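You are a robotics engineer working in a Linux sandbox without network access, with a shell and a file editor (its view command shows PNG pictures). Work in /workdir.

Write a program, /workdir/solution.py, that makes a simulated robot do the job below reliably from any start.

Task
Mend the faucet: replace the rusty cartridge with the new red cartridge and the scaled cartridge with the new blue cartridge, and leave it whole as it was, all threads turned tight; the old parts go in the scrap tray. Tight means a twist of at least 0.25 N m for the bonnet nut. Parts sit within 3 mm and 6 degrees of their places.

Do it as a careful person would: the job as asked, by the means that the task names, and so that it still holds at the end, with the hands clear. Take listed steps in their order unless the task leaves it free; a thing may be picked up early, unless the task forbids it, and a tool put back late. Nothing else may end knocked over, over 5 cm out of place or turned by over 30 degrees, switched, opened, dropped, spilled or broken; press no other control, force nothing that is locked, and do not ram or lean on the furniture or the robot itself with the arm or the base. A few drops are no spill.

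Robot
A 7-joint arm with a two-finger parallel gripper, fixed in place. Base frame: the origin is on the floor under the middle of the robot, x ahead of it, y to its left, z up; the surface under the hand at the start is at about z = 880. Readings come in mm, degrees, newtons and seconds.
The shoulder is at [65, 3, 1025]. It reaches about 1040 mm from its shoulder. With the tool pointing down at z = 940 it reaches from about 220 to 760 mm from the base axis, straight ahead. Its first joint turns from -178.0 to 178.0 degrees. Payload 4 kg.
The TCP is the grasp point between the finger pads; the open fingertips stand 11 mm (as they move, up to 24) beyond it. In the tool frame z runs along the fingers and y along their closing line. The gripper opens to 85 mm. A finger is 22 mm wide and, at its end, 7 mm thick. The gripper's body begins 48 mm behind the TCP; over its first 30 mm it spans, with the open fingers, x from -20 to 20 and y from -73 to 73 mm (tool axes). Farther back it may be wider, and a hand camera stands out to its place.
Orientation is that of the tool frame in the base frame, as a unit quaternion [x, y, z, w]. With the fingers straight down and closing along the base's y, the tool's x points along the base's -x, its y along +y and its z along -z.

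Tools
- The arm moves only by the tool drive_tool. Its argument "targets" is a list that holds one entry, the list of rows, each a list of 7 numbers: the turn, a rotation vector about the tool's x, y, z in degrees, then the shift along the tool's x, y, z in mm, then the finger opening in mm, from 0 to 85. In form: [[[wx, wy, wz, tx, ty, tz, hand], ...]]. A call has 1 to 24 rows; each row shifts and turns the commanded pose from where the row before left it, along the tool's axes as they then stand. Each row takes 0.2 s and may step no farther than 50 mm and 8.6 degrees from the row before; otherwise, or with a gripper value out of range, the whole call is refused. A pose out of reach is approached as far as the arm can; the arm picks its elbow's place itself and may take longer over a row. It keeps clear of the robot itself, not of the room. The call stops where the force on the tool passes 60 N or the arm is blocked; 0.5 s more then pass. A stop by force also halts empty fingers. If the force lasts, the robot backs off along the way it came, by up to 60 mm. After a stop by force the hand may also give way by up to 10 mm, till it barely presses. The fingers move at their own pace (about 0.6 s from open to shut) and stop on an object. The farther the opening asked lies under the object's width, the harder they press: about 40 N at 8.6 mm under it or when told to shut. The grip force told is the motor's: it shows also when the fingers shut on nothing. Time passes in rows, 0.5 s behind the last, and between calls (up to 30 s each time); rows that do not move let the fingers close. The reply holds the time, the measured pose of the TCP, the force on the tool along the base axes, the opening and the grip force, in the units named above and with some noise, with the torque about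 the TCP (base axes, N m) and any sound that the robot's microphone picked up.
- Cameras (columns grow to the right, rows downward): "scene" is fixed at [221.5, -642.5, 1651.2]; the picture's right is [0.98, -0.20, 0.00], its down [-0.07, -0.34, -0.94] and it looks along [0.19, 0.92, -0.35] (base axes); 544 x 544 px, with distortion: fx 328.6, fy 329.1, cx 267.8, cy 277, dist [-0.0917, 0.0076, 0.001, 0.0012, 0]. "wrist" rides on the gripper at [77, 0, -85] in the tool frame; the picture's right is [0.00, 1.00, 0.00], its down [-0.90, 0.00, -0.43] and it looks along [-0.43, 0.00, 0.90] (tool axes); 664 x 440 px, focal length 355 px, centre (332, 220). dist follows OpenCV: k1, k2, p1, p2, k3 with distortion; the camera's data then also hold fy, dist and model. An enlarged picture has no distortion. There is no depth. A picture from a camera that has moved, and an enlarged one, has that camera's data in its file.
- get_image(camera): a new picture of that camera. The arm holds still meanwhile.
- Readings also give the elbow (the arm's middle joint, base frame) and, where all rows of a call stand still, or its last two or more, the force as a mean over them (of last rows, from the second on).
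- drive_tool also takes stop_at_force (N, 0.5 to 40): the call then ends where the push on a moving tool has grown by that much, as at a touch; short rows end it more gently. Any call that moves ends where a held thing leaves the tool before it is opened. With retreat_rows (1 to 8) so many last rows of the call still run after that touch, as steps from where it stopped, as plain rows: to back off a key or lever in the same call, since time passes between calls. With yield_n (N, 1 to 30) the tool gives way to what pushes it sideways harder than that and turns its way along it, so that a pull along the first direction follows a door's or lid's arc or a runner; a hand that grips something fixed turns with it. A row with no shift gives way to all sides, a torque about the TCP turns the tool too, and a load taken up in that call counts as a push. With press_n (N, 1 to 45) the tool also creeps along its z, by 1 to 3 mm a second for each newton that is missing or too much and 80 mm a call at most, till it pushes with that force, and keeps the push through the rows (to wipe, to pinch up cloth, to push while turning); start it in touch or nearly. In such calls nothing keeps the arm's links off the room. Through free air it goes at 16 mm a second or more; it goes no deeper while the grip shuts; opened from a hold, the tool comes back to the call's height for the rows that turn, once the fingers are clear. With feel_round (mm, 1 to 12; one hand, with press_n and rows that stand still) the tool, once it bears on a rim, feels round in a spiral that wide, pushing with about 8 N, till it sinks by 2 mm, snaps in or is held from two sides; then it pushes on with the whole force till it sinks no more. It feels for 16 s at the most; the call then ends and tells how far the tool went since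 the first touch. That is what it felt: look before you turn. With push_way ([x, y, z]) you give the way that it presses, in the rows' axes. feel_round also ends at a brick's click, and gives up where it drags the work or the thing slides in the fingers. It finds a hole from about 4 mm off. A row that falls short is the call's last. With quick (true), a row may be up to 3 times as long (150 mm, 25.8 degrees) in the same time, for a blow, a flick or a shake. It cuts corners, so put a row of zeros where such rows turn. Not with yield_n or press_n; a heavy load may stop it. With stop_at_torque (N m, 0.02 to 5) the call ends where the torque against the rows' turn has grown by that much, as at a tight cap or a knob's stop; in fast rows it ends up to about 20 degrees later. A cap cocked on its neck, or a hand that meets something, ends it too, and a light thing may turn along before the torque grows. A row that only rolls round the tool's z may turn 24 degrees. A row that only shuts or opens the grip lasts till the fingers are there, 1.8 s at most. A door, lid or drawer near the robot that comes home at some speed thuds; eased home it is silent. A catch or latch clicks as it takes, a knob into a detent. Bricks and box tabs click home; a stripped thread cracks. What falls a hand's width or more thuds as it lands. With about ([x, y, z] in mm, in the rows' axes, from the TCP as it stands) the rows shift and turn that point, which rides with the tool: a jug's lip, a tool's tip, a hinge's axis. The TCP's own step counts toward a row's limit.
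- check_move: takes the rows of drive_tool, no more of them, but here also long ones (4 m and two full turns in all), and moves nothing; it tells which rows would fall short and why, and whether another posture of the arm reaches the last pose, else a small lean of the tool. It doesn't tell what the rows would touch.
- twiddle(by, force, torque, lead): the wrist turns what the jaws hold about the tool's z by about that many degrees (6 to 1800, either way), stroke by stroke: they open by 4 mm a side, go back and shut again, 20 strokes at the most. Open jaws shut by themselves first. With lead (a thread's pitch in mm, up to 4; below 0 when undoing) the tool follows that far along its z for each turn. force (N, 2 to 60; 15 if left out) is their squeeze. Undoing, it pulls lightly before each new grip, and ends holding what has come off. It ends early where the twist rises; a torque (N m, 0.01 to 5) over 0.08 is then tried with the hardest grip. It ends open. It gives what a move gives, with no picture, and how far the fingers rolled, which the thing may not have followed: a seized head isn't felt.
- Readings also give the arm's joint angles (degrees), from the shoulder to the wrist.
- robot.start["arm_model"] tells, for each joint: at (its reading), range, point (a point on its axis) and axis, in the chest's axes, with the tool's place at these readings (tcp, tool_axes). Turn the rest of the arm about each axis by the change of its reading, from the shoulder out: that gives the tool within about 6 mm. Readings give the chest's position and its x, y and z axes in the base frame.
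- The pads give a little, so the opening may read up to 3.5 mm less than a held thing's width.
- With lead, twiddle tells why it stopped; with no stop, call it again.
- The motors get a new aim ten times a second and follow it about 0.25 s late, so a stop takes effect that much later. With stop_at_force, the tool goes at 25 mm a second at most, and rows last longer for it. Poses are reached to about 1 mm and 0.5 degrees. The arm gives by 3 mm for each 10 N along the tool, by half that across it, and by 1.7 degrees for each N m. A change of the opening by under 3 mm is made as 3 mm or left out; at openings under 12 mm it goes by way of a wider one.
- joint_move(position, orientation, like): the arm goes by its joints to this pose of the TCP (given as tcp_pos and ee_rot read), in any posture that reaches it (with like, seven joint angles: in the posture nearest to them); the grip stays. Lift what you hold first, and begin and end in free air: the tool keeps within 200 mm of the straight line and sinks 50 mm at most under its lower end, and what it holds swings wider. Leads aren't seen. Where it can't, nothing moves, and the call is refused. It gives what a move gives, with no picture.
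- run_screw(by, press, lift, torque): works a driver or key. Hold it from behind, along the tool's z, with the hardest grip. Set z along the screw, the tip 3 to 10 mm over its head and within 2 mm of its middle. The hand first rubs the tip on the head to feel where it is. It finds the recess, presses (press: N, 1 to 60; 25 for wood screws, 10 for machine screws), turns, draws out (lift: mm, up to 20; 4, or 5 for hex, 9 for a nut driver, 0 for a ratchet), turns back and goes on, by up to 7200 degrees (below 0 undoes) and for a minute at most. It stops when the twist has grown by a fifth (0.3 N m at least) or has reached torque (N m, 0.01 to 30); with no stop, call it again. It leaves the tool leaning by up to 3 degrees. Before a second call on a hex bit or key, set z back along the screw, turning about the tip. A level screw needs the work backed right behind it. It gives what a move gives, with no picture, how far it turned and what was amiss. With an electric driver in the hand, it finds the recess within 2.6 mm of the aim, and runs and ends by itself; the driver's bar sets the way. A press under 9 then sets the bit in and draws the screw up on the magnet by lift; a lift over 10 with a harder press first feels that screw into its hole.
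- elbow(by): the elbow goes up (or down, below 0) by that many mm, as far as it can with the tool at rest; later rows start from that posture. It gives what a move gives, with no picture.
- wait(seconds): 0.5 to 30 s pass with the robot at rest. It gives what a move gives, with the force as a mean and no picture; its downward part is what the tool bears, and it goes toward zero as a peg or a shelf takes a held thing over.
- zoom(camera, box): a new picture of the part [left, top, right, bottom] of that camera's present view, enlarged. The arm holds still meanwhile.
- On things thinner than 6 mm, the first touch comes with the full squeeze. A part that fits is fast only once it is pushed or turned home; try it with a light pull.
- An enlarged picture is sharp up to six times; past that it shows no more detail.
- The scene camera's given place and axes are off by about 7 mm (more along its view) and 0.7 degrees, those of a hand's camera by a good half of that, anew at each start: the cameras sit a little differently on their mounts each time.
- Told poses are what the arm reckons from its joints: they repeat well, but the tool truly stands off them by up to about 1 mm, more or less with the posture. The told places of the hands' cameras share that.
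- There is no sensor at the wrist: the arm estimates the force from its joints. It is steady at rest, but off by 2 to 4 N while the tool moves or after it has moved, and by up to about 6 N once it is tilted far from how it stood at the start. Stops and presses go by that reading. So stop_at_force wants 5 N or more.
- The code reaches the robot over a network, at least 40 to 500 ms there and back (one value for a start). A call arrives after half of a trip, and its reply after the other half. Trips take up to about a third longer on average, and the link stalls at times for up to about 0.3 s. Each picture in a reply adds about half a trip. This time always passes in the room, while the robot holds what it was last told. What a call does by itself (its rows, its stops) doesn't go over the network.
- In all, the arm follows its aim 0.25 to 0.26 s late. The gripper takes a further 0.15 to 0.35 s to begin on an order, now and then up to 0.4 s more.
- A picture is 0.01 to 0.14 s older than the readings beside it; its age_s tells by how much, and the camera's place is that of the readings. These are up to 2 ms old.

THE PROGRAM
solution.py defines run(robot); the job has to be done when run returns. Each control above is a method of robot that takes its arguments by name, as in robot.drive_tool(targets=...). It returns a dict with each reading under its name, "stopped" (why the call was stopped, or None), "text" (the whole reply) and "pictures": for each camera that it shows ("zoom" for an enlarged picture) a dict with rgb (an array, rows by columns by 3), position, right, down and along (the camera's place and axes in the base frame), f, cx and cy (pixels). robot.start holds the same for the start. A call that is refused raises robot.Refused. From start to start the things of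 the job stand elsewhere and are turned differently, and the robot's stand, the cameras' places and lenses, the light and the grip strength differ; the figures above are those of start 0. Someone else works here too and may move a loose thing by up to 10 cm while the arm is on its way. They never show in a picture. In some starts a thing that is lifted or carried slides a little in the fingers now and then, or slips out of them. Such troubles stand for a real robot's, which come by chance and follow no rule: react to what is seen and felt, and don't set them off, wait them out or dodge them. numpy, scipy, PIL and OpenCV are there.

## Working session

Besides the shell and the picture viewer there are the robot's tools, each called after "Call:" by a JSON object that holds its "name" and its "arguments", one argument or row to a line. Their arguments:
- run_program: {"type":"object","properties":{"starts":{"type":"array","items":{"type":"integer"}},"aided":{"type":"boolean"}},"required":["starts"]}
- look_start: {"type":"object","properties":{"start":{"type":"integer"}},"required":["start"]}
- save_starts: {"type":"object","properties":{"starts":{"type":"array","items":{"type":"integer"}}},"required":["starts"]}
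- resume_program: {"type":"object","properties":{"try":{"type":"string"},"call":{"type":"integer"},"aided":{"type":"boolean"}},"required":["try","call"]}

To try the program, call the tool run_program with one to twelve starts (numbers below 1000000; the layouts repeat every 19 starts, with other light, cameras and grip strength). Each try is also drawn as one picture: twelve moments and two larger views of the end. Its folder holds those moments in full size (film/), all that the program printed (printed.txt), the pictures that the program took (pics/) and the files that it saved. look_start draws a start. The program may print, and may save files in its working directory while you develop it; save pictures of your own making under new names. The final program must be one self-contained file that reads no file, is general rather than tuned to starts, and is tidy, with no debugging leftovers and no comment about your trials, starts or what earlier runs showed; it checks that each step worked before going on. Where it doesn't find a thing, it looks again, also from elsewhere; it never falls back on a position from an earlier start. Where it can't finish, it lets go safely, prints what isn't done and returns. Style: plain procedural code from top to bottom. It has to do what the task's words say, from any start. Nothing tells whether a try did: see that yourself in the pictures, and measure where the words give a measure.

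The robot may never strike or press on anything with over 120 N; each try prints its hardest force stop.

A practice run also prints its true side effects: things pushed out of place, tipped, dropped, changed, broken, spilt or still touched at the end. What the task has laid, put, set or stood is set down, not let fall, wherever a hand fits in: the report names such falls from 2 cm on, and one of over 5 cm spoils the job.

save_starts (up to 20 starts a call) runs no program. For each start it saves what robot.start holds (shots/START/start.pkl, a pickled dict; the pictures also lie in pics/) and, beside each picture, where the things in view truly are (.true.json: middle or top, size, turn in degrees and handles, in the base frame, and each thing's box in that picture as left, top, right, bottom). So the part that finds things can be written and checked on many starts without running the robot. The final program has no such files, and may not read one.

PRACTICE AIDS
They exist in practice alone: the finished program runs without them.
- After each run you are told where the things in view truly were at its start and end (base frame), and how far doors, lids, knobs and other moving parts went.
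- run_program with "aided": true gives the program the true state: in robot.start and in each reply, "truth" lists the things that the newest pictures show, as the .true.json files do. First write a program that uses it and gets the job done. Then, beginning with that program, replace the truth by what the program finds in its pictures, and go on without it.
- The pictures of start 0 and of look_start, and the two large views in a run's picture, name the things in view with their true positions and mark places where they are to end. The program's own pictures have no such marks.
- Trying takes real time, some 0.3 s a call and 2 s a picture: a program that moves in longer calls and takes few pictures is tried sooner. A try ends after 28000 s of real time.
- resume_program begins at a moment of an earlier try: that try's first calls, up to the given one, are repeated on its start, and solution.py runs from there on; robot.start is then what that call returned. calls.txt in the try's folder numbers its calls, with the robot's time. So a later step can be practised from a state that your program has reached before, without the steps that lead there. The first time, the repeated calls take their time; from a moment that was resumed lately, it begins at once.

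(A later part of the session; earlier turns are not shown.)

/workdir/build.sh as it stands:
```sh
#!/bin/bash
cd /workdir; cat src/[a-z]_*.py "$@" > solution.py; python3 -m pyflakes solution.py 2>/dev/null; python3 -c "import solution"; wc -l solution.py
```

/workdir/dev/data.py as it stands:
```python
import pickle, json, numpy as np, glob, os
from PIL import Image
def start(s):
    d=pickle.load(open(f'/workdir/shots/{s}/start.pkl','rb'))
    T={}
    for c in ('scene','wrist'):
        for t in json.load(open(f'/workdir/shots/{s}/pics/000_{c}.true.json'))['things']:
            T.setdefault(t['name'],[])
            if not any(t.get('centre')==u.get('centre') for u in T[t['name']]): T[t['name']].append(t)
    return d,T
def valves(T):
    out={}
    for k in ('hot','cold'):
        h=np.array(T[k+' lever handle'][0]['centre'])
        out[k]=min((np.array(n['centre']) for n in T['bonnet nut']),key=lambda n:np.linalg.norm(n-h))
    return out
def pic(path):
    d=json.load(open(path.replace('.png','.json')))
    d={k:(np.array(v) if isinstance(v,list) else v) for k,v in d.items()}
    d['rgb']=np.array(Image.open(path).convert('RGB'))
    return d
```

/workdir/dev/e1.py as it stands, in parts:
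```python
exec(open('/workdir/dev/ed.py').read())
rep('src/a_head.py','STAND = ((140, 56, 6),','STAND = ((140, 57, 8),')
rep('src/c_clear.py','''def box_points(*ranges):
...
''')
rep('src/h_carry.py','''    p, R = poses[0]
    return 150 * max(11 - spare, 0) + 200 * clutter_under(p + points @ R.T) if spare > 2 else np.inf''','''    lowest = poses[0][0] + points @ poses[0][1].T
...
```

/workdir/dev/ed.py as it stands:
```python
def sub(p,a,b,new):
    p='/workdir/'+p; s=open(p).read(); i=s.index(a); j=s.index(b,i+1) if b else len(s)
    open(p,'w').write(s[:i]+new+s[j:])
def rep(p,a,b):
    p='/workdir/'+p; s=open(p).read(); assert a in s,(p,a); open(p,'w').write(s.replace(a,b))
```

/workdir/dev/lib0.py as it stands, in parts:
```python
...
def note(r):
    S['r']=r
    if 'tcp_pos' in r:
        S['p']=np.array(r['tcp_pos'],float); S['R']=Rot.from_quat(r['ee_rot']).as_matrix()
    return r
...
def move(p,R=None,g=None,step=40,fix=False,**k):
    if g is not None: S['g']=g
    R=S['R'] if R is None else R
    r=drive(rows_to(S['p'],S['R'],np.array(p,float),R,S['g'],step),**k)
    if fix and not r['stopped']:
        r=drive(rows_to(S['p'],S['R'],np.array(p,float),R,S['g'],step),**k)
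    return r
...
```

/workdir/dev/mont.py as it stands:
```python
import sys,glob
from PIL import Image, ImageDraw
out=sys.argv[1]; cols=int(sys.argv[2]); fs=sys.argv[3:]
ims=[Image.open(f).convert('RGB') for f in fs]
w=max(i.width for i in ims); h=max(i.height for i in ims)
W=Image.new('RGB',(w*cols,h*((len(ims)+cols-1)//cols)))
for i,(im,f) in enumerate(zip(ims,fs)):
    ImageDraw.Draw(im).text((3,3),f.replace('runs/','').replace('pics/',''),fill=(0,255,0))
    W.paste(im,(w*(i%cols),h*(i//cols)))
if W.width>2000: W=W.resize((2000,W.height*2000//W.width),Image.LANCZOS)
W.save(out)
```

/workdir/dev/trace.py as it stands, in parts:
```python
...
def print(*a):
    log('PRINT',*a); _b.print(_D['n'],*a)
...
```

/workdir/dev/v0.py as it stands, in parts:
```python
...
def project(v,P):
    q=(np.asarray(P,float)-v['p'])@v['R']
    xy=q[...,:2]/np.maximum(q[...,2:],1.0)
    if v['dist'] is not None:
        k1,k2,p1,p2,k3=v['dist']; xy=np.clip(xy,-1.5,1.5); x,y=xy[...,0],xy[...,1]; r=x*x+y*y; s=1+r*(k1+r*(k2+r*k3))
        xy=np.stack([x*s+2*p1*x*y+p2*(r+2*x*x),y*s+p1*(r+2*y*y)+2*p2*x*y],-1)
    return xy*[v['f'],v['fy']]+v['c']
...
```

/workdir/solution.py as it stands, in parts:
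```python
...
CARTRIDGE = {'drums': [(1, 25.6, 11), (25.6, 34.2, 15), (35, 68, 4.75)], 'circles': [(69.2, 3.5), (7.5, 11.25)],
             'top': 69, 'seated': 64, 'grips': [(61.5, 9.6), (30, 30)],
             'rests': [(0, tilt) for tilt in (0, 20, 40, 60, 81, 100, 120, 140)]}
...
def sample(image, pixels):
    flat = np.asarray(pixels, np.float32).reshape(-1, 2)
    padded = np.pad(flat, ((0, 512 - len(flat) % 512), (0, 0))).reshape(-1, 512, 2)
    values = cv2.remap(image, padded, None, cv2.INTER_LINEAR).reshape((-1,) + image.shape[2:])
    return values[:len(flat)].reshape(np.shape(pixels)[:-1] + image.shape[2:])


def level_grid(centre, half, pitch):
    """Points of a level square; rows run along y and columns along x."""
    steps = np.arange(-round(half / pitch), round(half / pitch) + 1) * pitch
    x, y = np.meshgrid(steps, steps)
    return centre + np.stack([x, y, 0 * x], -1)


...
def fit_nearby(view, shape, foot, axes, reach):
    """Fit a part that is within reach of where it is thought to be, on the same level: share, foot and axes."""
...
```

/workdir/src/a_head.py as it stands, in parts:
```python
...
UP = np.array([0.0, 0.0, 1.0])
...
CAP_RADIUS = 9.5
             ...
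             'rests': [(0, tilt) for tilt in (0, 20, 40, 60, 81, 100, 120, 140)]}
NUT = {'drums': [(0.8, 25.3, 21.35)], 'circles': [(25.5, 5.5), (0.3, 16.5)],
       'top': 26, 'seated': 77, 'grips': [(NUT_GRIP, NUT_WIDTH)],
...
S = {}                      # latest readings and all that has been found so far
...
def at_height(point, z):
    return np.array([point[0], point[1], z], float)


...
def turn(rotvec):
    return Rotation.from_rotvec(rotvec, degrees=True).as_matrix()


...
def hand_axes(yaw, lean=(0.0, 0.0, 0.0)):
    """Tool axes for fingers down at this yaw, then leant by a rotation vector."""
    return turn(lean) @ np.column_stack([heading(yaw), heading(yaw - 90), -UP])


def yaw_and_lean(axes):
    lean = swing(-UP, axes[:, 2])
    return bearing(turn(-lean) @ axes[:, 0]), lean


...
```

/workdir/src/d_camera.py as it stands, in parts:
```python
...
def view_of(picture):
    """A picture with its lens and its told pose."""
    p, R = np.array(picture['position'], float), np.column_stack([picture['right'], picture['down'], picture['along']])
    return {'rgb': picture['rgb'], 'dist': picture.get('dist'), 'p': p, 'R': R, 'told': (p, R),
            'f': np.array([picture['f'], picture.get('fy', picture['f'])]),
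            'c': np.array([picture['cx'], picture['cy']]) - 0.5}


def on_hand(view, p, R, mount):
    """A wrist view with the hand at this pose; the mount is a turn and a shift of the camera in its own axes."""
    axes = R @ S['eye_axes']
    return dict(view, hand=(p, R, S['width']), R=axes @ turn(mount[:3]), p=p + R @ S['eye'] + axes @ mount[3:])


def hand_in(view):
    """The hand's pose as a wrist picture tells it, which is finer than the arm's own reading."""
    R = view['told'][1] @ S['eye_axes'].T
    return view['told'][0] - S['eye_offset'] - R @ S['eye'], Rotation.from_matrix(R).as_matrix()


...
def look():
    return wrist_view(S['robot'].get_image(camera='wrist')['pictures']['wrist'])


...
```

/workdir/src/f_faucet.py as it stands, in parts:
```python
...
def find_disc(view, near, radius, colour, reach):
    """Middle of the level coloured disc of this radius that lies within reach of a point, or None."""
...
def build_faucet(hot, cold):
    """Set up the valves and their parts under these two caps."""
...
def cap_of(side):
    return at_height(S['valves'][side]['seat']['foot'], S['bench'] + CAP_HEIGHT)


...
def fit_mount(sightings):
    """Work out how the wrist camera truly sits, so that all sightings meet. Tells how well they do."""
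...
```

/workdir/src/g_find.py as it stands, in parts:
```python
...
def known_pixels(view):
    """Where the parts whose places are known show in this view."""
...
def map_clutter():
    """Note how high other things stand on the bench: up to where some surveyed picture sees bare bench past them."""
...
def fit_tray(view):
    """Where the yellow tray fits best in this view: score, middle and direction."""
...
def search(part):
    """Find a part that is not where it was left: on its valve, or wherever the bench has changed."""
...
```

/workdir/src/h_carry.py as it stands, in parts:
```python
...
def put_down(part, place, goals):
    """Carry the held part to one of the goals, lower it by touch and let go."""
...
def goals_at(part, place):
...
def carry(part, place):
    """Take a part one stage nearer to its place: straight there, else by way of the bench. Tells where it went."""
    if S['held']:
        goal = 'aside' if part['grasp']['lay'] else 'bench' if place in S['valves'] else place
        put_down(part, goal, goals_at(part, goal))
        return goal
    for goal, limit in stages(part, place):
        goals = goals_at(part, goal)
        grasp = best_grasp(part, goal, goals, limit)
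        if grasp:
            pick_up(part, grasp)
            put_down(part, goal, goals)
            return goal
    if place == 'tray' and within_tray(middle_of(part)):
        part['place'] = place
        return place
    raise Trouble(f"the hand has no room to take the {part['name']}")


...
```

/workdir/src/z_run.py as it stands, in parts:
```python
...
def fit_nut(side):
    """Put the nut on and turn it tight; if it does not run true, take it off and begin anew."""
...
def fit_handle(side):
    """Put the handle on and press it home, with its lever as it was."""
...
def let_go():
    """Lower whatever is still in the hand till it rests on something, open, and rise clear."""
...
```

```bash
cd /workdir && cp -r src old/src_054 && cat > /tmp/e.py <<'E'
exec(open('/workdir/dev/ed.py').read())
rep('src/a_head.py',"[(25.5, 5.5), (0.3, 16.5)]","[(25.5, 5.5), (0.5, 18)]")
rep('src/h_carry.py','''        put_down(part, goal, goals_at(part, goal))
        return goal
    for goal, limit''','''        put_down(part, goal, goals_at(part, goal))
        if goal == 'bench' and len(S['misses']) > 1:
            part['place'] = 'astray'        # it may not stand the way up that it is thought to
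        return goal
    for goal, limit''')
E
python3 /tmp/e.py; grep -n "get_image" runs/054_start1308/calls.txt | sed -n '22,50p' | tr '\n' ';'; echo; sed -n '640,672p' runs/054_start1308/calls.txt | tr '\n' ';'; echo; grep -h "fit_mount" runs/046_start7[2-5]/log.txt | cut -c1-200 | head -4; ls runs/054_start1308/pics/*.png | sed -n '16,32p' | xargs -n1 basename | tr '\n' ' '
```

```text
73:73 116.5 s get_image;94:94 146.4 s get_image;173:173 285.8 s get_image;205:205 329.8 s get_image;225:225 354.2 s get_image;434:434 701.7 s get_image;534:534 863.6 s get_image;569:569 911.6 s get_image;589:589 941.9 s get_image;657:657 1034.8 s get_image;660:660 1038.7 s get_image;662:662 1041.4 s get_image;664:664 1044.2 s get_image;666:666 1047.2 s get_image;669:669 1051.1 s get_image;709:709 1129.9 s get_image;750:750 1194.4 s get_image;789:789 1255.0 s get_image;825:825 1306.4 s get_image;860:860 1378.6 s get_image;901:901 1448.5 s get_image;944:944 1531.5 s get_image;978:978 1597.3 s get_image;1019:1019 1670.7 s get_image;1064:1064 1752.1 s get_image;1106:1106 1827.0 s get_image;
640 1013.1 s drive_tool;641 1014.0 s drive_tool;642 1014.2 s zoom;643 1015.3 s drive_tool;644 1016.2 s drive_tool;645 1017.1 s drive_tool;646 1020.0 s drive_tool;647 1020.9 s drive_tool;648 1021.8 s drive_tool;649 1022.7 s drive_tool;650 1024.5 s drive_tool;651 1025.6 s drive_tool;652 1026.8 s drive_tool;653 1029.2 s drive_tool;654 1030.6 s drive_tool;655 1033.7 s drive_tool;656 1034.6 s drive_tool;657 1034.8 s get_image;658 1037.6 s drive_tool;659 1038.5 s drive_tool;660 1038.7 s get_image;661 1041.2 s drive_tool;662 1041.4 s get_image;663 1044.0 s drive_tool;664 1044.2 s get_image;665 1047.0 s drive_tool;666 1047.2 s get_image;667 1050.0 s drive_tool;668 1050.9 s drive_tool;669 1051.1 s get_image;670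 1054.5 s drive_tool;671 1055.6 s drive_tool;672 1055.8 s zoom;
  39    58    fit_mount [15] -> 0.86 eye [ 76.83   0.04 -85.02] off [ 0.08 -0.81  0.  ] mount [ 0.03  0.03 -0.17 -3.45 -0.16 -0.91] bench 880.00 [ 581.26  175.02 1023.5 ] [ 378.19  174.9  1023.5 ] 
  55    80    fit_mount [15] -> 0.86 eye [ 76.83   0.04 -85.02] off [ 0.08 -0.81  0.  ] mount [ 0.03  0.03 -0.17 -3.45 -0.26 -0.68] bench 879.75 [ 581.26  175.02 1023.25] [ 378.19  174.9  1023.25] 
  36    61    fit_mount [15] -> 0.50 eye [ 76.94   0.2  -84.85] off [0.13 0.54 0.  ] mount [-0.33  0.09  0.14 -0.36 -1.37 -4.32] bench 880.00 [ 531.74  274.9  1023.5 ] [ 328.72  274.74 1023.5 ] 
  51    84    fit_mount [15] -> 0.50 eye [ 76.94   0.2  -84.85] off [0.13 0.54 0.  ] mount [-0.33  0.09  0.14 -0.36 -1.46 -4.14] bench 879.80 [ 531.74  274.9  1023.3 ] [ 328.72  274.74 1023.3 ] 
044_wrist.png 048_wrist.png 071_wrist.png 074_wrist.png 078_wrist.png 080_wrist.png 084_wrist.png 086_wrist.png 090_wrist.png 092_zoom.png 096_zoom.png 098_zoom.png 1000_zoom.png 1007_wrist.png 1010_zoom.png 1018_zoom.png 101_zoom.png 
```

```bash
cd /workdir && cat > dev/y7.py <<'E'

def _run(robot):
    import json, glob
    from PIL import Image
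    S.update(robot=robot, mount=np.zeros(6), bench=879.8, grip=85, held=None, tray=None, valves={},
             misses=[], clutter=(np.zeros(3), np.zeros((2, 2), np.float32)))
    note(robot.start)
    lens = view_of(robot.get_image(camera='wrist')['pictures']['wrist']) if 'wrist' not in robot.start.get('pictures',{}) else view_of(robot.start['pictures']['wrist'])
    S.update(lens=lens, eye=(lens['p'] - S['p']) @ S['R'], eye_axes=S['R'].T @ lens['R'], eye_offset=np.zeros(3))
    live=[]; p0,y0=S['p'],yaw_and_lean(S['R'])[0]
    for r in (0,-80,80):
        move(p0,hand_axes(y0+r)); live.append(look())
    told = np.linalg.lstsq(np.vstack([np.hstack([v['reading'][1], np.eye(3, 2)]) for v in live]), np.hstack([v['told'][0] - v['reading'][0] for v in live]))[0]
    S['eye'], S['eye_offset'] = told[:3], at_height(told[3:], 0)
    def load(n):
        f=glob.glob('/workdir/runs/054_start1308/pics/%03d_*.png'%n)[0]
        d=json.load(open(f[:-3]+'json')); d['rgb']=np.array(Image.open(f).convert('RGB'))
        v=view_of(d); p,R=hand_in(v); v['reading']=(p,R)
        return on_hand(v,p,R,S['mount'])
    build_faucet(np.array([531.6,275,0]),np.array([328.4,275,0]))
    sg=[]
    for n in (9,13,17,20,24,27,30,34,38,42,44,48):
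        v=load(n)
        for i,side in enumerate(S['valves']):
            c=find_disc(v,cap_of(side),CAP_RADIUS,S['valves'][side]['colour'],25)
            if c is not None: sg.append((i,v,project(v,c)))
    fit_mount(sg)
    S['touches']={'hot':1047.3,'cold':1047.3}
    S['survey']=[dict(load(n),known=known_pixels(load(n))) for n in (71,74,78,80,84,86)]
    S['tray']=max((fit_tray(view) for view in S['survey']), key=by_first)[1:]
    H,C=S['valves']['hot'],S['valves']['cold']
    for V,xy in ((H,(198,361)),(C,(245,144))): V['new'].update(place='bench',foot=at_height(xy,S['bench']))
    map_clutter()
    for V,side,xy in ((H,'hot',(642,235)),(C,'cold',(637,305))):
        V['new'].update(place=side,foot=V['old']['foot'].copy()); V['old'].update(place='tray',foot=at_height(xy,S['bench']+4))
    C['handle'].update(place='bench',foot=at_height((329.7,154.5),S['bench']),axes=turn(165*UP))
    C['nut'].update(place='lost',foot=np.array([450.,180,960]))
    try:
        fit_nut('cold'); fit_handle('cold'); print('DONE')
    except Trouble as t: print('FAILED',t)
    let_go()
E
./build.sh dev/trace.py dev/y7.py
```

```text
1931 solution.py
```

Call:
{"name": "resume_program", "arguments": {
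  "try": "054_start1308",
  "call": 656,
  "aided": true
}}

```text
start 1308: the program ran to its end; ended at 1035 s after 1 calls; force stops 0; side effects: none; picture: runs/055_start1308/film.png
truly, at the start (base frame, mm): red cartridge middle [198.0, 361.0, 915.0], turned -57.0 degrees; blue cartridge middle [245.0, 144.0, 915.0], turned 136.0 degrees; bonnet nut middle [532.0, 275.0, 970.0], turned -180.0 degrees; hot lever handle middle [553.0, 275.0, 1009.0], turned -180.0 degrees; bonnet nut middle [328.0, 275.0, 970.0], turned -180.0 degrees; cold lever handle middle [307.0, 275.0, 1009.0], turned -180.0 degrees; faucet scrap top [657.0, 271.0, 884.0], turned -176.0 degrees; faucet stand middle [430.0, 290.0, 985.0], turned -180.0 degrees
truly, at the end (base frame, mm): blue cartridge middle [328.0, 274.0, 979.0], turned -180.0 degrees; bonnet nut middle [532.0, 275.0, 970.0], turned -172.0 degrees; hot lever handle middle [553.0, 275.0, 1009.0], turned 180.0 degrees; bonnet nut middle [491.0, 189.0, 893.0], turned 14.0 degrees; cold lever handle middle [309.0, 160.0, 894.0], turned 165.0 degrees; rusty cartridge middle [642.0, 235.0, 919.0], turned -180.0 degrees; scaled cartridge middle [637.0, 305.0, 919.0], turned 160.0 degrees; faucet scrap top [657.0, 271.0, 884.0], turned -176.0 degrees; scrap tray middle [657.0, 271.0, 895.0], turned -176.0 degrees; faucet stand middle [430.0, 290.0, 985.0], turned -180.0 degrees; drain drawer middle [554.0, 276.0, 761.0], slid to 0.0 (shut 0.0, open 344.0); copper coupling middle [746.0, 75.0, 896.0], turned 25.0 degrees; tool battery middle [545.0, -25.0, 910.0], turned -17.0 degrees; thread tape spool middle [847.0, 61.0, 888.0], turned 63.0 degrees; tool battery middle [670.0, -50.0, 910.0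], turned 9.0 degrees; faucet leaflet middle [1021.0, 254.0, 1013.0], turned -180.0 degrees
truly, parts that move: drain drawer slides from 0 (shut) to 344 (open) mm: 0 at the start, 0 to 0 on the way, 0 at the end
CRASH  _D['meta'][_D['n']]=dict(eye=S['eye'],eye_axes=S['eye_axes'],eye_offset=S['eye_offset'],p=S['p'],R=S['R'],width=S['width'],mount=S['mount'],bench=S['bench'],truth=r.get('truth'),held=h and dict(h),parts=[dict(q) for q in S.get('parts',[])])
                                 ~^^^^^^^
KeyError: 'eye'
```

```bash
cd /workdir && ./build.sh; d=$(ls -d runs/*_start1308 | tail -1); grep -v "travel\|multi\|roll\|feel_to" $d/log.txt | cut -c1-210 | head -90
```

```text
1791 solution.py
   1     0  Traceback (most recent call last):
  File "solution.py", line 1878, in run
    try: _run(_Proxy(robot))
         ~~~~^^^^^^^^^^^^^^^
  File "solution.py", line 1898, in _run
    lens = view_of(robot.get_image(camera='wrist')['pictures']['wrist']) if 'wrist' not in robot.start.get('pictures',{}) else view_of(robot.start['pictures']['wrist'])
                   ~~~~~~~~~~~~~~~^^^^^^^^^^^^^^^^
  File "solution.py", line 1815, in call
    _D['meta'][_D['n']]=dict(eye=S['eye'],eye_axes=S['eye_axes'],eye_offset=S['eye_offset'],p=S['p'],R=S['R'],width=S['width'],mount=S['mount'],bench=S['bench'],truth=r.get('truth'),held=h and dict(h),parts=[di
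                                 ~^^^^^^^
KeyError: 'eye'

   1     0  END cpu 1
```

```bash
cd /workdir && cat dev/final.py; cat > dev/n3.py <<'E'
import sys,glob,pickle,os,re,numpy as np
for d in sorted(sum((glob.glob('/workdir/runs/'+g) for g in sys.argv[1:]),[])):
    try: meta=pickle.load(open(d+'/meta.pkl','rb'))
    except Exception: continue
    line=None; seq={'red':[],'blue':[]}
    for n in sorted(meta):
        m=meta[n]; T=m['truth'] or []
        for t in T:
            if t['name']=='faucet stand' and 'yaw' in t: line=t['yaw']
        for c,side in (('red','hot'),('blue','cold')):
            P={p['name']:p for p in m['parts']}
            if c+' cartridge' not in P or line is None: continue
            pl=P[c+' cartridge']['place']
            for t in T:
                if t['name']==c+' cartridge' and 'yaw' in t and pl in (side,'hand'):
                    st='hand' if pl=='hand' else 'handle' if P[side+' handle']['place']==side else 'nut' if P[side+' bonnet nut']['place']==side else 'set'
                    e=(t['yaw']-line+90)%180-90
                    if st=='hand' and t['centre'][2]<1000: continue
                    if not seq[c] or seq[c][-1]!=(st,e): seq[c].append((st,e))
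    print(os.path.basename(d),' | '.join(c+' '+' '.join('%s:%.0f'%x for x in v[-6:]) for c,v in seq.items()))
E
python3 dev/n3.py '04[3-6]_*'
```

```text
import sys,glob,pickle,numpy as np
for run in sorted(glob.glob('/workdir/runs/'+sys.argv[1]),key=lambda r:int(r.split('start')[1])):
    M=pickle.load(open(run+'/meta.pkl','rb')); L={}; F={}
    for n,m in M.items():
        for t in m['truth'] or []:
            if 'centre' in t: L[t['name']]=t; F.setdefault(t['name'],t)
    w=lambda a:(a+90)%180-90
    st=L['faucet stand']
    print(run.split('/')[-1],'stand',np.array(st['centre'])-F['faucet stand']['centre'],' '.join('%s dyaw %+d z%d t%d|'%(k[:4],w(L[k]['yaw']-st['yaw']),L[k]['centre'][2],L[k]['tilt']) for k in ('red cartridge','blue cartridge','hot lever handle','cold lever handle') if k in L))
043_start24 red  | blue 
044_start10 red hand:1 set:1 nut:1 handle:1 | blue 
044_start12 red  | blue hand:1 set:0 nut:0 handle:0
044_start14 red  | blue 
044_start15 red hand:1 set:1 nut:1 handle:1 | blue 
044_start19 red hand:-1 set:0 nut:0 handle:0 | blue 
044_start24 red hand:-1 set:-1 nut:-1 handle:-1 | blue 
044_start26 red  | blue 
044_start8 red hand:0 hand:-60 hand:0 set:0 nut:0 handle:0 | blue 
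045_start60 red hand:0 set:0 nut:0 handle:0 | blue hand:0 set:0 nut:0 handle:0
045_start61 red hand:0 set:0 nut:0 handle:0 | blue hand:0 set:0 nut:0 handle:0
045_start62 red hand:0 set:0 nut:0 handle:0 | blue hand:-1 set:0 nut:0 nut:-1 handle:-1
045_start63 red hand:0 set:-1 nut:-1 handle:-1 | blue hand:0 set:0 nut:0 nut:-1 handle:-1
045_start64 red hand:1 set:1 nut:1 handle:1 | blue hand:0 set:-1 nut:-1 handle:-1
045_start65 red hand:0 set:0 nut:0 handle:0 | blue hand:1 set:1 nut:1 handle:1
045_start66 red hand:0 set:0 nut:0 handle:0 | blue hand:0 set:0 nut:0 handle:0
045_start67 red hand:0 set:0 nut:0 handle:0 | blue hand:0 set:0 nut:0 handle:0
045_start68 red hand:0 set:0 nut:0 handle:0 | blue hand:0 set:0 nut:0 handle:0
045_start69 red hand:1 set:1 nut:1 handle:1 | blue hand:-1 set:0 nut:0 handle:0
045_start70 red hand:1 set:1 nut:1 nut:0 handle:0 handle:1 | blue hand:0 set:0 nut:0 handle:0
045_start71 red hand:-1 set:-1 nut:-1 handle:-1 | blue hand:0 set:1 nut:1 handle:1
046_start100 red hand:-1 set:-1 nut:-1 handle:-1 | blue hand:1 set:1 nut:1 handle:1
046_start109 red hand:-1 set:-1 nut:-1 handle:-1 | blue hand:0 set:0 nut:0 handle:0
046_start72 red hand:0 set:0 nut:0 nut:-1 handle:-1 handle:0 | blue hand:-1 set:-1 nut:-1 handle:-1
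046_start73 red hand:0 set:0 nut:0 handle:0 | blue hand:1 set:1 nut:1 handle:1
046_start74 red hand:0 set:0 nut:0 handle:0 | blue hand:1 set:0 nut:0 handle:0
046_start75 red hand:1 set:0 nut:0 handle:0 | blue hand:0 set:0 nut:0 handle:0
046_start76 red hand:0 set:-1 nut:-1 handle:-1 | blue hand:-1 set:-1 nut:-1 handle:-1
046_start77 red hand:0 set:0 nut:0 handle:0 | blue hand:0 hand:-15 hand:0 set:0 nut:0 handle:0
046_start78 red hand:1 set:1 nut:1 handle:1 | blue hand:1 set:0 nut:0 handle:0
046_start81 red hand:0 set:0 nut:0 handle:0 | blue hand:0 set:0 nut:0 handle:0
046_start83 red hand:0 set:0 nut:0 handle:0 | blue hand:0 set:-1 nut:0 handle:0
046_start90 red hand:-1 hand:1 set:1 nut:1 handle:1 | blue hand:0 set:0 nut:0 handle:0
```

```bash
cd /workdir && grep -h "find_ports" runs/04[5-6]_*/log.txt | python3 -c "
import sys,re
e=[]
for l in sys.stdin:
    m=re.search(r'spin ([-\d.]+) T.*yaw([-\d.]+)',l)
    if m: e.append((float(m[1])-float(m[2])) %180-90)
print(len(e),[round(x,1) for x in sorted(e)])"; sed -i "s/    note(robot.start)\n    lens/XX/" dev/y7.py; python3 - <<'E'
exec(open('/workdir/dev/ed.py').read())
rep('dev/y7.py',"    note(robot.start)\n","    note(robot.start); S.update(eye=np.zeros(3),eye_axes=np.eye(3),eye_offset=np.zeros(3))\n")
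E
./build.sh dev/trace.py dev/y7.py
```

```text
51 [-1.0, -1.0, -1.0, -1.0, -1.0, -1.0, 0.0, 0.0, 0.0, 0.0, 0.0, 0.0, 0.0, 0.0, 0.0, 0.0, 0.0, 0.0, 0.0, 0.0, 0.0, 0.0, 0.0, 0.0, 0.0, 0.0, 0.0, 0.0, 0.0, 0.0, 0.0, 0.0, 0.0, 0.0, 0.0, 0.0, 0.0, 0.0, 0.0, 0.0, 0.5, 1.0, 1.0, 1.0, 1.0, 1.0, 1.0, 1.0, 1.0, 1.0, 1.0]
1931 solution.py
```

Call:
{"name": "resume_program", "arguments": {
  "try": "054_start1308",
  "call": 656,
  "aided": true
}}

```text
start 1308: the program ran to its end; ended at 1614 s after 348 calls; force stops 0; side effects: none; picture: runs/056_start1308/film.png
truly, at the start (base frame, mm): red cartridge middle [198.0, 361.0, 915.0], turned -57.0 degrees; blue cartridge middle [245.0, 144.0, 915.0], turned 136.0 degrees; bonnet nut middle [532.0, 275.0, 970.0], turned -180.0 degrees; hot lever handle middle [553.0, 275.0, 1009.0], turned -180.0 degrees; bonnet nut middle [328.0, 275.0, 970.0], turned -180.0 degrees; cold lever handle middle [307.0, 275.0, 1009.0], turned -180.0 degrees; faucet scrap top [657.0, 271.0, 884.0], turned -176.0 degrees; faucet stand middle [430.0, 290.0, 985.0], turned -180.0 degrees
truly, at the end (base frame, mm): bonnet nut middle [532.0, 275.0, 970.0], turned -172.0 degrees; hot lever handle middle [553.0, 275.0, 1009.0], turned 180.0 degrees; bonnet nut middle [328.0, 275.0, 970.0], turned 22.0 degrees; cold lever handle middle [307.0, 274.0, 1009.0], turned -179.0 degrees; rusty cartridge middle [642.0, 235.0, 919.0], turned -180.0 degrees; scaled cartridge middle [637.0, 305.0, 919.0], turned 160.0 degrees; faucet scrap top [657.0, 271.0, 884.0], turned -176.0 degrees; faucet stand middle [430.0, 290.0, 985.0], turned -180.0 degrees; copper pipe piece middle [377.0, 0.0, 887.0], turned 94.0 degrees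; copper pipe piece middle [308.0, -20.0, 887.0], turned 83.0 degrees; scrap tray middle [657.0, 271.0, 895.0], turned -176.0 degrees; tool battery middle [545.0, -25.0, 910.0], turned -17.0 degrees
truly, parts that move: drain drawer slides from 0 (shut) to 344 (open) mm: 0 at the start, 0 to 0 on the way, 0 at the end; tape drawer slides from 0 (shut) to 344 (open) mm: 0 at the start, 0 to 0 on the way, 0 at the end
51 Trying again: the cold bonnet nut slipped out of the fingers.
347 DONE
```

```bash
cd /workdir && ./build.sh; d=$(ls -d runs/*_start1308 | tail -1); grep -v "travel\|multi\|roll\|feel_to" $d/log.txt | cut -c1-210 | head -90
```

```text
1791 solution.py
   4  1038  > drive_tool {} stop:  [] [ 599.9  344.9 1095.4] F [ 1.8 -0.8  1.4] Tz 0.18 w 84.8 clock: 1038.5 | tcp_pos: [599.9, 344.9, 1095.4] | ee_rot: [1.0, 0.006, 0.015, -0.011] | force: [1.8, -0.8, 1.4] | w
   6  1042  > drive_tool {} stop:  [] [ 599.3  344.9 1093.4] F [ 2.5 -0.2 -0.3] Tz -0.01 w 84.8 clock: 1041.9 | tcp_pos: [599.3, 344.9, 1093.4] | ee_rot: [0.886, 0.463, 0.015, -0.003] | force: [2.5, -0.2, -0.3]
   7  1042  fit_mount [15] -> 0.75 eye [ 76.68  -0.07 -84.96] off [ 0.33 -0.82  0.  ] mount [-0.08  0.17 -0.21 -1.25  2.91  3.59] bench 879.80 [ 532.08  275.1  1023.3 ] [ 328.88  275.26 1023.3 ] 
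   7  1042  fit_tray {} -> (1.3802378 [658.48 271.18 879.8 ] 6)  
   7  1042  fit_tray {} -> (1.2906889 [654.48 271.18 879.8 ] 6)  
   7  1042  fit_tray {} -> (0.23537192 [ 526.48 -172.82  879.8 ] 129)  
   7  1042  fit_tray {} -> (0.21690463 [ -17.52 -136.82  879.8 ] 30)  
   7  1042  fit_tray {} -> (0.20923692 [-17.52 539.18 879.8 ] 129)  
   7  1042  fit_tray {} -> (0.62147695 [658.48 271.18 879.8 ] 6)  
   7  1042  bring cold bonnet nut cold
   7  1042    search cold bonnet nut
  24  1065      changed_spots cold bonnet nut -> [6] 1.32[495. 190. 898.] 0.49[610. 265. 898.] 0.34[610. 325. 898.] 0.33[370. 265. 956.] 0.14[290. 250. 956.] 0.14[290. 200. 898.] 
  34  1085      fit_anyhow ({} {} {}) {} [495.48 190.18 897.8 ] [879.8] -> (0.71 [492.14 188.62 906.8 ] ax-120.2/0.4) mid [492.06 188.66 893.8 ] z [-0.01  0.   -1.  ] x [-0.5  -0.86  0.  ] cpu4.4
  34  1085      identify cold bonnet nut [495.48 190.18 897.8 ] -> True astray T[491.0, 189.0, 893.0] yaw14.0 tilt180 z[880.0, 906.0] cpu5.1
  34  1085    bench_goals cold bonnet nut False
  38  1097    bench_goals -> [3960]  
  38  1097    best_grasp cold bonnet nut bench [3960] 5000 -> None None 
  38  1097    bench_goals cold bonnet nut True
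  39  1097    bench_goals -> [1104]  
  39  1097    best_grasp cold bonnet nut aside [1104] inf -> {} p [491.99 186.02 903.98] z [-0.    0.75 -0.67] yaw 90 w 42.8/60 lay True 
  39  1097    pick_up cold bonnet nut {}
  47  1111      draw_off cold bonnet nut
  48  1112      draw_off -> True  
  49  1114    pick_up -> {}  
  49  1114    put_down cold bonnet nut aside [1104]
  51  1117      > drive_tool {} stop: stopped in row 2: the held thing left the tool; the commanded pose is  [] [492.  186.2 983.3] F [ 2.6  0.1 -1.2] Tz 0.54 w 30.8 
  51  1117    !! put_down Trouble('the cold bonnet nut slipped out of the fingers')
  51  1117    PRINT Trying again: the cold bonnet nut slipped out of the fingers.
  51  1117    search cold bonnet nut
  67  1139      changed_spots cold bonnet nut -> [6] 1.43[485. 200. 898.] 0.48[610. 265. 898.] 0.33[370. 265. 956.] 0.33[615. 330. 898.] 0.13[290. 250. 956.] 0.13[290. 200. 898.] 
  78  1155      fit_anyhow ({} {} {}) {} [485.48 200.18 897.8 ] [879.8] -> (0.63 [484.93 200.61 913.  ] ax-71.5/19.8) mid [485.1  205.01 900.77] z [ 0.01  0.34 -0.94] x [ 0.3  -0.9  -0.32] cpu4.3
  78  1155      identify cold bonnet nut [485.48 200.18 897.8 ] -> True astray T[484.0, 205.0, 900.0] yaw-1.0 tilt160 z[880.0, 919.0] cpu5.1
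  78  1155    bench_goals cold bonnet nut False
  82  1167    bench_goals -> [4104]  
  82  1167    best_grasp cold bonnet nut bench [4104] 7000 -> None None 
  82  1167    bench_goals cold bonnet nut True
  83  1167    bench_goals -> [1152]  
  83  1167    best_grasp cold bonnet nut aside [1152] inf -> {} p [485.15 206.24 912.71] z [ 0.02  0.14 -0.99] yaw -88 w 42.8/60 lay True 
  83  1167    pick_up cold bonnet nut {}
  91  1185      draw_off cold bonnet nut
  92  1186      draw_off -> True  
  93  1188    pick_up -> {}  
  93  1188    put_down cold bonnet nut aside [1152]
 100  1198      > drive_tool {'stop_at_force': 7} stop: stopped in row 5: the force on the tool changed by as much as was aske [] [507.9 159.1 905.2] F [-0.5 -0.4  2.1] Tz 0.27 w 42.8 
 101  1200      > drive_tool {'stop_at_force': 7} stop: stopped in row 2: the force on the tool changed by as much as was aske [] [508.3 158.9 905.1] F [ 1.6 -2.4  2. ] Tz 0.25 w 42.8 
 112  1214    fit_anyhow ({} {} {}) {} [510.38 155.11 892.8 ] [879.8] -> (0.74 [510.55 156.08 906.64] ax-180.0/0.2) mid [510.58 156.11 893.64] z [ 0.  0. -1.] x [-1. -0. -0.] cpu3.9
 112  1214    identify cold bonnet nut [510.38 155.11 892.8 ] -> True astray - cpu4.1
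 112  1214    bench_goals cold bonnet nut False
 115  1223    bench_goals -> [4440]  
 115  1223    best_grasp cold bonnet nut bench [4440] 9000 -> None None 
 115  1223    bench_goals cold bonnet nut True
 117  1224    bench_goals -> [960]  
 117  1224    best_grasp cold bonnet nut aside [960] inf -> {} p [510.61 153.47 903.81] z [ 0.    0.74 -0.67] yaw 90 w 42.8/60 lay True 
 117  1224    pick_up cold bonnet nut {}
 125  1238      draw_off cold bonnet nut
 126  1239      draw_off -> True  
 127  1241    pick_up -> {}  
 127  1241    put_down cold bonnet nut aside [960]
 131  1249      > drive_tool {'stop_at_force': 7} stop: stopped in row 5: the force on the tool changed by as much as was aske [] [481.3 120.4 904.7] F [-1.1 -3.5  2.3] Tz 0.35 w 41.5 
 132  1250      > drive_tool {'stop_at_force': 7} stop: stopped in row 2: the force on the tool changed by as much as was aske [] [481.2 120.6 904.7] F [-2.2 -3.3  2.9] Tz 0.3 w 41.5 
 145  1271    fit_anyhow ({} {} {}) {} [490.   115.33 901.15] [879.8] -> (0.50 [480.47 123.48 901.72] ax161.1/89.5) mid [491.84 117.16 901.61] z [ 0.87 -0.49 -0.01] x [-0.01  0.   -1.  ] cpu4.1
 145  1271    identify cold bonnet nut [490.   115.33 901.15] -> True astray T[491.0, 117.0, 902.0] yaw61.0 tilt90 z[871.0, 932.0] cpu4.3
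 145  1271    bench_goals cold bonnet nut False
 148  1281    bench_goals -> [6312]  
 148  1281    best_grasp cold bonnet nut bench [6312] 11000 -> {} p [501.89 111.58 904.6 ] z [-0.51  0.29 -0.81] yaw -29 w 42.8/60 lay False 
 148  1281    pick_up cold bonnet nut {}
 156  1297      draw_off cold bonnet nut
 157  1298      draw_off -> True  
 158  1300    pick_up -> {}  
 158  1300    put_down cold bonnet nut bench [6312]
 165  1308        inhand 0.82 [0.6  0.   2.09] 3.7
 165  1308        inhand 0.86 [0.64 0.   2.37] 4.2
 165  1308      has_slid cold bonnet nut -> True hold [-17.14   0.    19.13] pitch 51.1 | p [487.55 117.29 918.15] ax-44.7/54.7 T[489.0, 114.0, 907.0] yaw1.0 tilt1 z[893.0, 920.0] 
 171  1317      > drive_tool {'stop_at_force': 7} stop: stopped in row 5: the force on the tool changed by as much as was aske [] [487.5 117.5 905.5] F [-2.2 -3.2  2.3] Tz 0.47 w 41.5 
 172  1318      > drive_tool {'stop_at_force': 7} stop: stopped in row 2: the force on the tool changed by as much as was aske [] [487.2 118.  905.2] F [-2.6 -3.2  2.2] Tz 0.49 w 41.5 
 178  1328    fit_nearby {} {} [490.35 115.13 879.8 ] ax-45.0/0.0 14 -> (0.88 [489.7  116.29 879.8 ] ax-45.0/0.0)  
 178  1328    sight cold bonnet nut 14 -> ([489.7  116.29 879.8 ] ax-45.0/0.0) T[489.0, 116.0, 893.0] yaw2.0 tilt0 z[880.0, 906.0] 
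 178  1328    check_valve cold
 181  1332      fit_nearby {} {} [328.88 275.26 943.8 ] ax0.0/0.0 10 -> (0.66 [328.77 275.09 943.8 ] ax0.0/0.0)  
 181  1332      sight blue cartridge 10 -> ([328.77 275.09 943.8 ] ax0.0/0.0) T[328.0, 274.0, 979.0] yaw-180.0 tilt0 z[944.0, 1013.0] 
 181  1332      follow_valve cold -> 0.00  
 181  1332    best_grasp cold bonnet nut cold [24] inf -> {} p [489.7  116.29 904.3 ] z [ 0.  0. -1.] yaw -120 w 42.8/60 lay False 
 181  1332    pick_up cold bonnet nut {}
 184  1337      fit_nearby {} {} [489.7  116.29 879.8 ] ax-45.0/0.0 6 -> (0.87 [489.53 116.4  879.8 ] ax-45.0/0.0)  
 184  1337      sight cold bonnet nut 6 -> ([489.53 116.4  879.8 ] ax-45.0/0.0) T[489.0, 116.0, 893.0] yaw2.0 tilt0 z[880.0, 906.0] 
 189  1345    pick_up -> {}  
 189  1345    put_down cold bonnet nut cold [24]
 193  1351        inhand 0.55 [-0.02  0.   -0.26] 1.1
 193  1351        inhand 0.55 [-0.03  0.   -0.25] 1.1
 193  1351      has_slid cold bonnet nut -> False hold [ 0. -0. 25.] pitch -0.0 | p [ 328.85  274.92 1051.86] ax-90.4/0.2 T[329.0, 275.0, 1040.0] yaw32.0 tilt0 z[1027.0, 1053.0] 
```

```bash
cd /workdir && for r in 054_start1307 047_start1200; do ls runs/$r/pics/*.png | xargs -n1 basename | sort -n | sed -n '20,72p' | sed 's/.png//;s/_zoom/z/;s/_wrist/w/' | tr '\n' ' '; echo; done
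```

```text
078w 080w 084w 087w 092w 095z 099z 101z 104z 106z 109z 113z 116z 118z 120z 122z 124z 130z 132w 134z 156z 165z 169z 223z 226w 229z 246z 257z 259z 261w 263z 275z 276w 284z 288z 292z 297z 299z 302z 315z 324z 326z 328z 331z 347z 355z 428z 430z 433z 435z 438z 455z 464z 
080w 083w 087w 090w 094w 096z 100z 103z 105z 110z 114z 116z 118z 123z 125w 128z 151z 160z 164z 210z 212w 215z 230z 239z 242z 244w 246z 262z 263w 270z 274z 279z 284z 287z 290z 307z 317z 320z 322z 325z 335z 344z 410z 413z 415z 419z 422z 425w 427w 429w 432w 435w 438w 
```

```bash
cd /workdir && P=runs/054_start1307/pics; python3 dev/mont.py /tmp/m.png 3 $P/288_zoom.png $P/292_zoom.png $P/297_zoom.png $P/299_zoom.png $P/302_zoom.png $P/315_zoom.png $P/324_zoom.png $P/328_zoom.png $P/347_zoom.png
```

```text
(no output)
```

View /tmp/m.png

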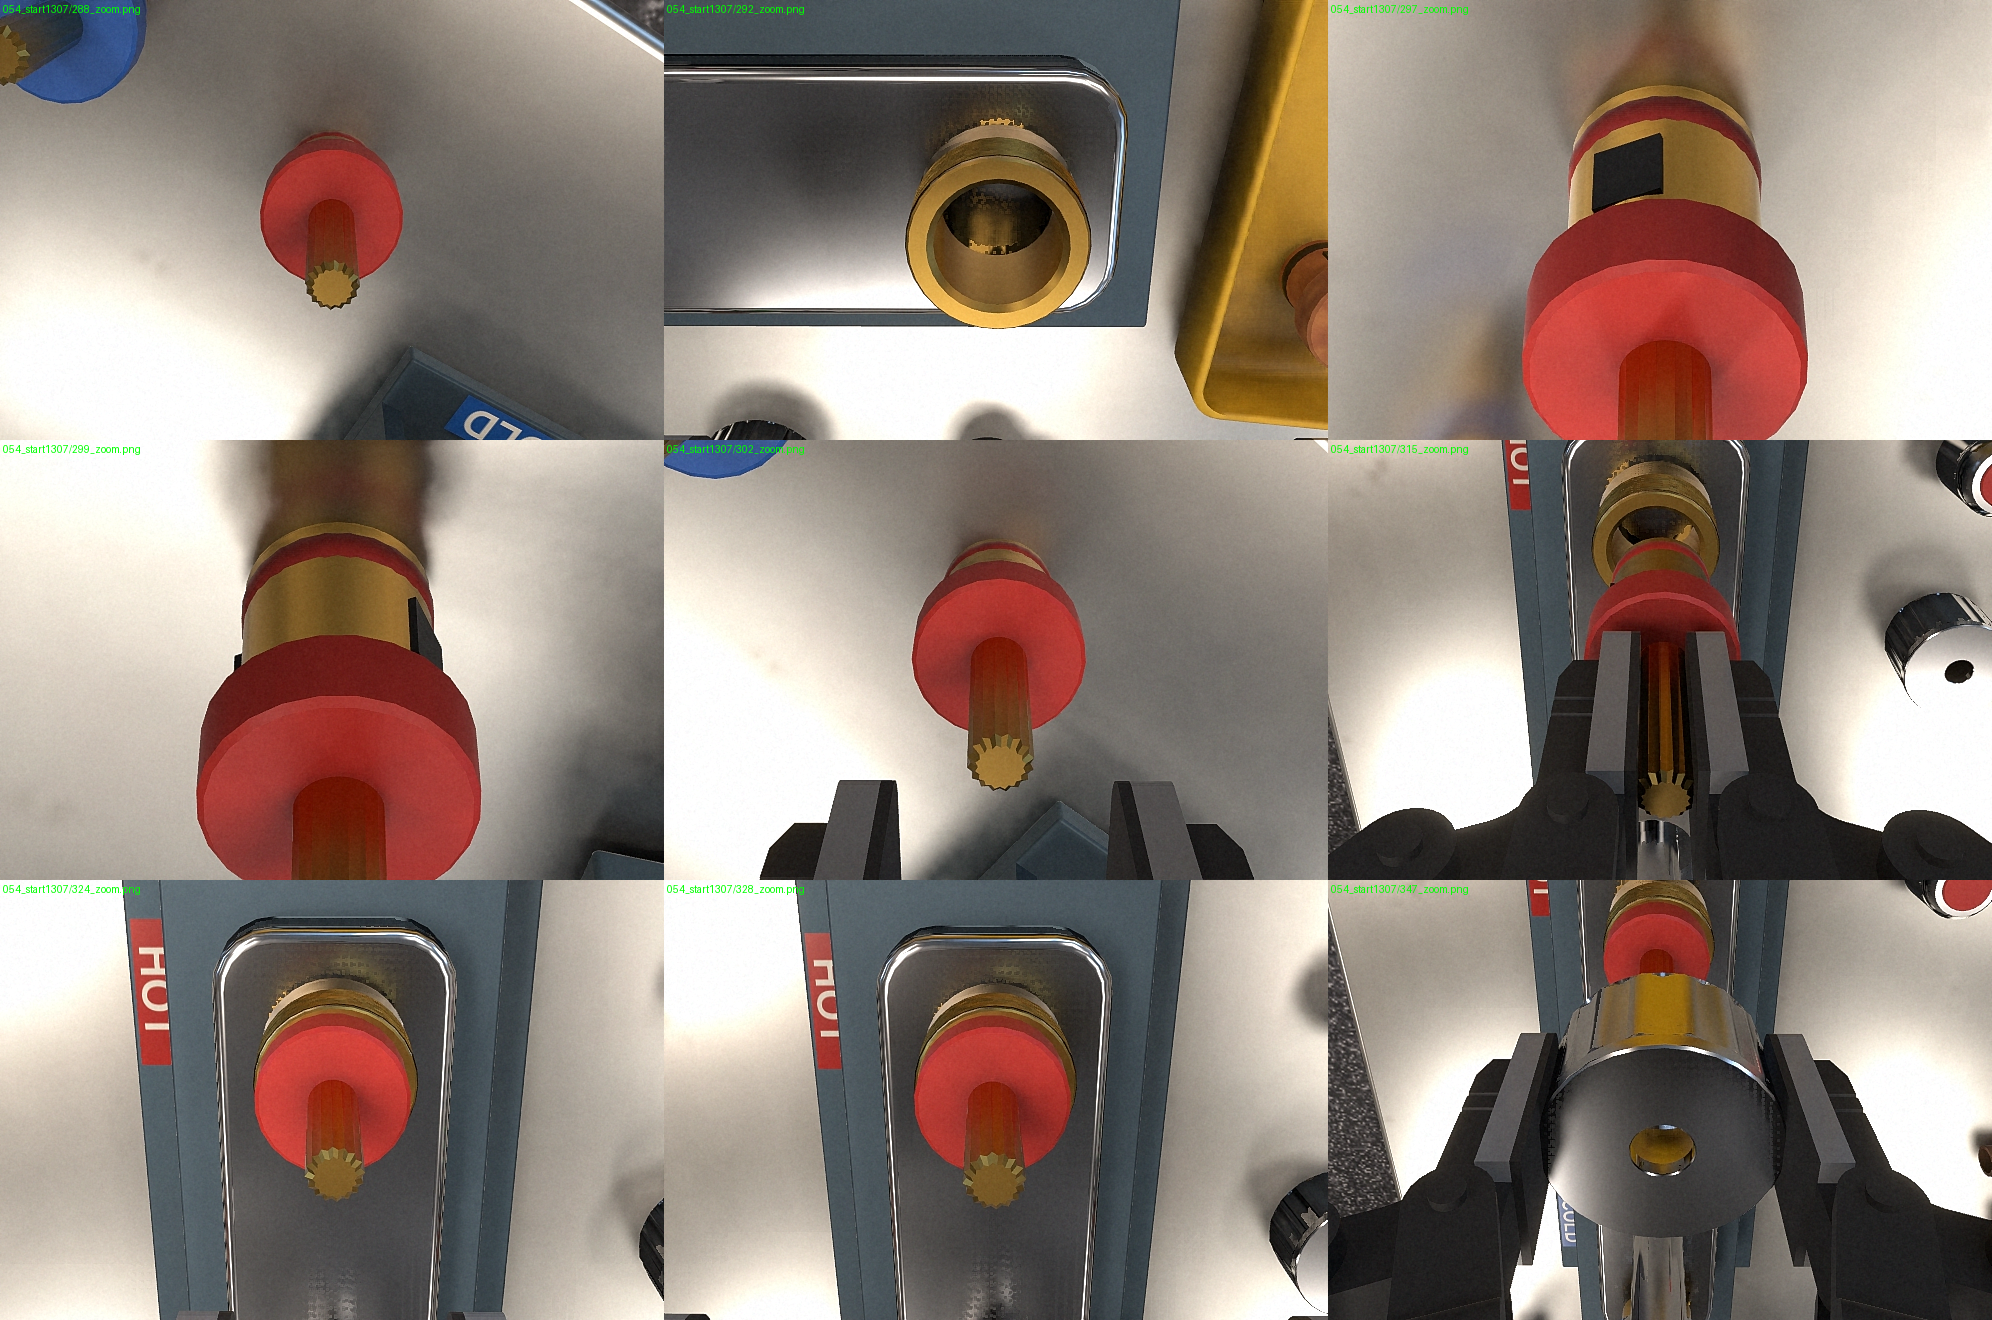

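```bash
cd /workdir && cat > dev/n4.py <<'E'
import sys,glob,json,pickle,os; sys.path[:0]=['/workdir','/workdir/dev']
import numpy as np, cv2
from solution import *
from data import pic
np.set_printoptions(precision=2,suppress=True,linewidth=200)
def setup(run,hot,cold):
    global P
    P='/workdir/runs/%s/pics/'%run
    S.update(bench=880.,mount=np.zeros(6),width=85,eye=np.array([77.,0,-85]),eye_offset=np.zeros(3),
         eye_axes=np.column_stack([[0,1,0],[-.9005,0,-.435],[-.435,0,.9005]]))
    build_faucet(np.array([*hot,0.]),np.array([*cold,0.]))
    ws=sorted(int(os.path.basename(f).split('_')[0]) for f in glob.glob(P+'*_wrist.png'))
    sg=[]
    for n in ws[3:15]:
        v=load(n)
        for i,side in enumerate(S['valves']):
            c=find_disc(v,cap_of(side),CAP_RADIUS,S['valves'][side]['colour'],25)
            if c is not None: sg.append((i,v,project(v,c)))
    print(run,len(sg),fit_mount(sg),S['mount'])
def load(n,width=85):
    v=view_of(pic(glob.glob(P+'%03d_*.png'%n)[0])); S['width']=width
    p,R=hand_in(v); v['reading']=(p,R)
    return on_hand(v,p,R,S['mount'])
def unwrap(v,foot,z=69):
    g=level_grid(foot+z*UP,7,0.05)
    return sample(v['rgb'],project(v,g))[::-1]
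if __name__=='__main__':
    out=[]
    for run,hot,cold,start,ns in (('054_start1307',(581.6,175),(378.4,175),(299,259),(288,302,315,324,328)),('047_start1200',(581.6,25),(378.4,25),(261,75),(274,290,307,317,322))):
        setup(run,hot,cold); row=[]
        for k,n in enumerate(ns):
            v=load(n,10 if k==2 else 85)
            if k==2: foot=v['hand'][0]-61.5*UP; sh=CARTRIDGE
            elif k<2: foot=at_height(start,880); sh=CARTRIDGE
            else: foot=at_height(hot,944); sh={'drums':CARTRIDGE['drums'][1:],'circles':CARTRIDGE['circles'][:1]}
            r=fit_nearby(v,sh,foot,np.eye(3),4); print(n,r[0],r[1],'hand yaw %.1f'%yaw_and_lean(v['hand'][1])[0])
            row.append(unwrap(v,r[1]))
        out.append(np.hstack(row))
    cv2.imwrite('/tmp/m.png',np.vstack(out)[...,::-1])
E
python3 dev/n4.py
```

```text
054_start1307 15 0.574965357969984 [-0.24  0.08 -0.32 -2.33  0.26  4.93]
288 0.7870822919532726 [298.42 257.74 880.  ] hand yaw 120.1
302 0.8184955574801747 [298.44 258.08 880.  ] hand yaw 129.2
315 0.5965434421085238 [581.11 173.61 983.69] hand yaw 0.3
324 0.6916619064544499 [581.12 175.85 944.  ] hand yaw -0.1
328 0.674511282219414 [580.86 175.71 944.  ] hand yaw -0.3
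047_start1200 16 0.5652855106674963 [-0.09 -0.14 -0.48 -1.69  2.72 -4.24]
274 0.7784759332102164 [261.04  73.62 880.  ] hand yaw 134.8
290 0.816847498568007 [261.22  73.54 880.  ] hand yaw 106.4
307 0.5449775716629341 [581.85  23.97 982.62] hand yaw 119.5
317 0.789353217905804 [582.    24.28 944.  ] hand yaw 120.0
322 0.7746855599343396 [581.94  24.37 944.  ] hand yaw 120.0
```

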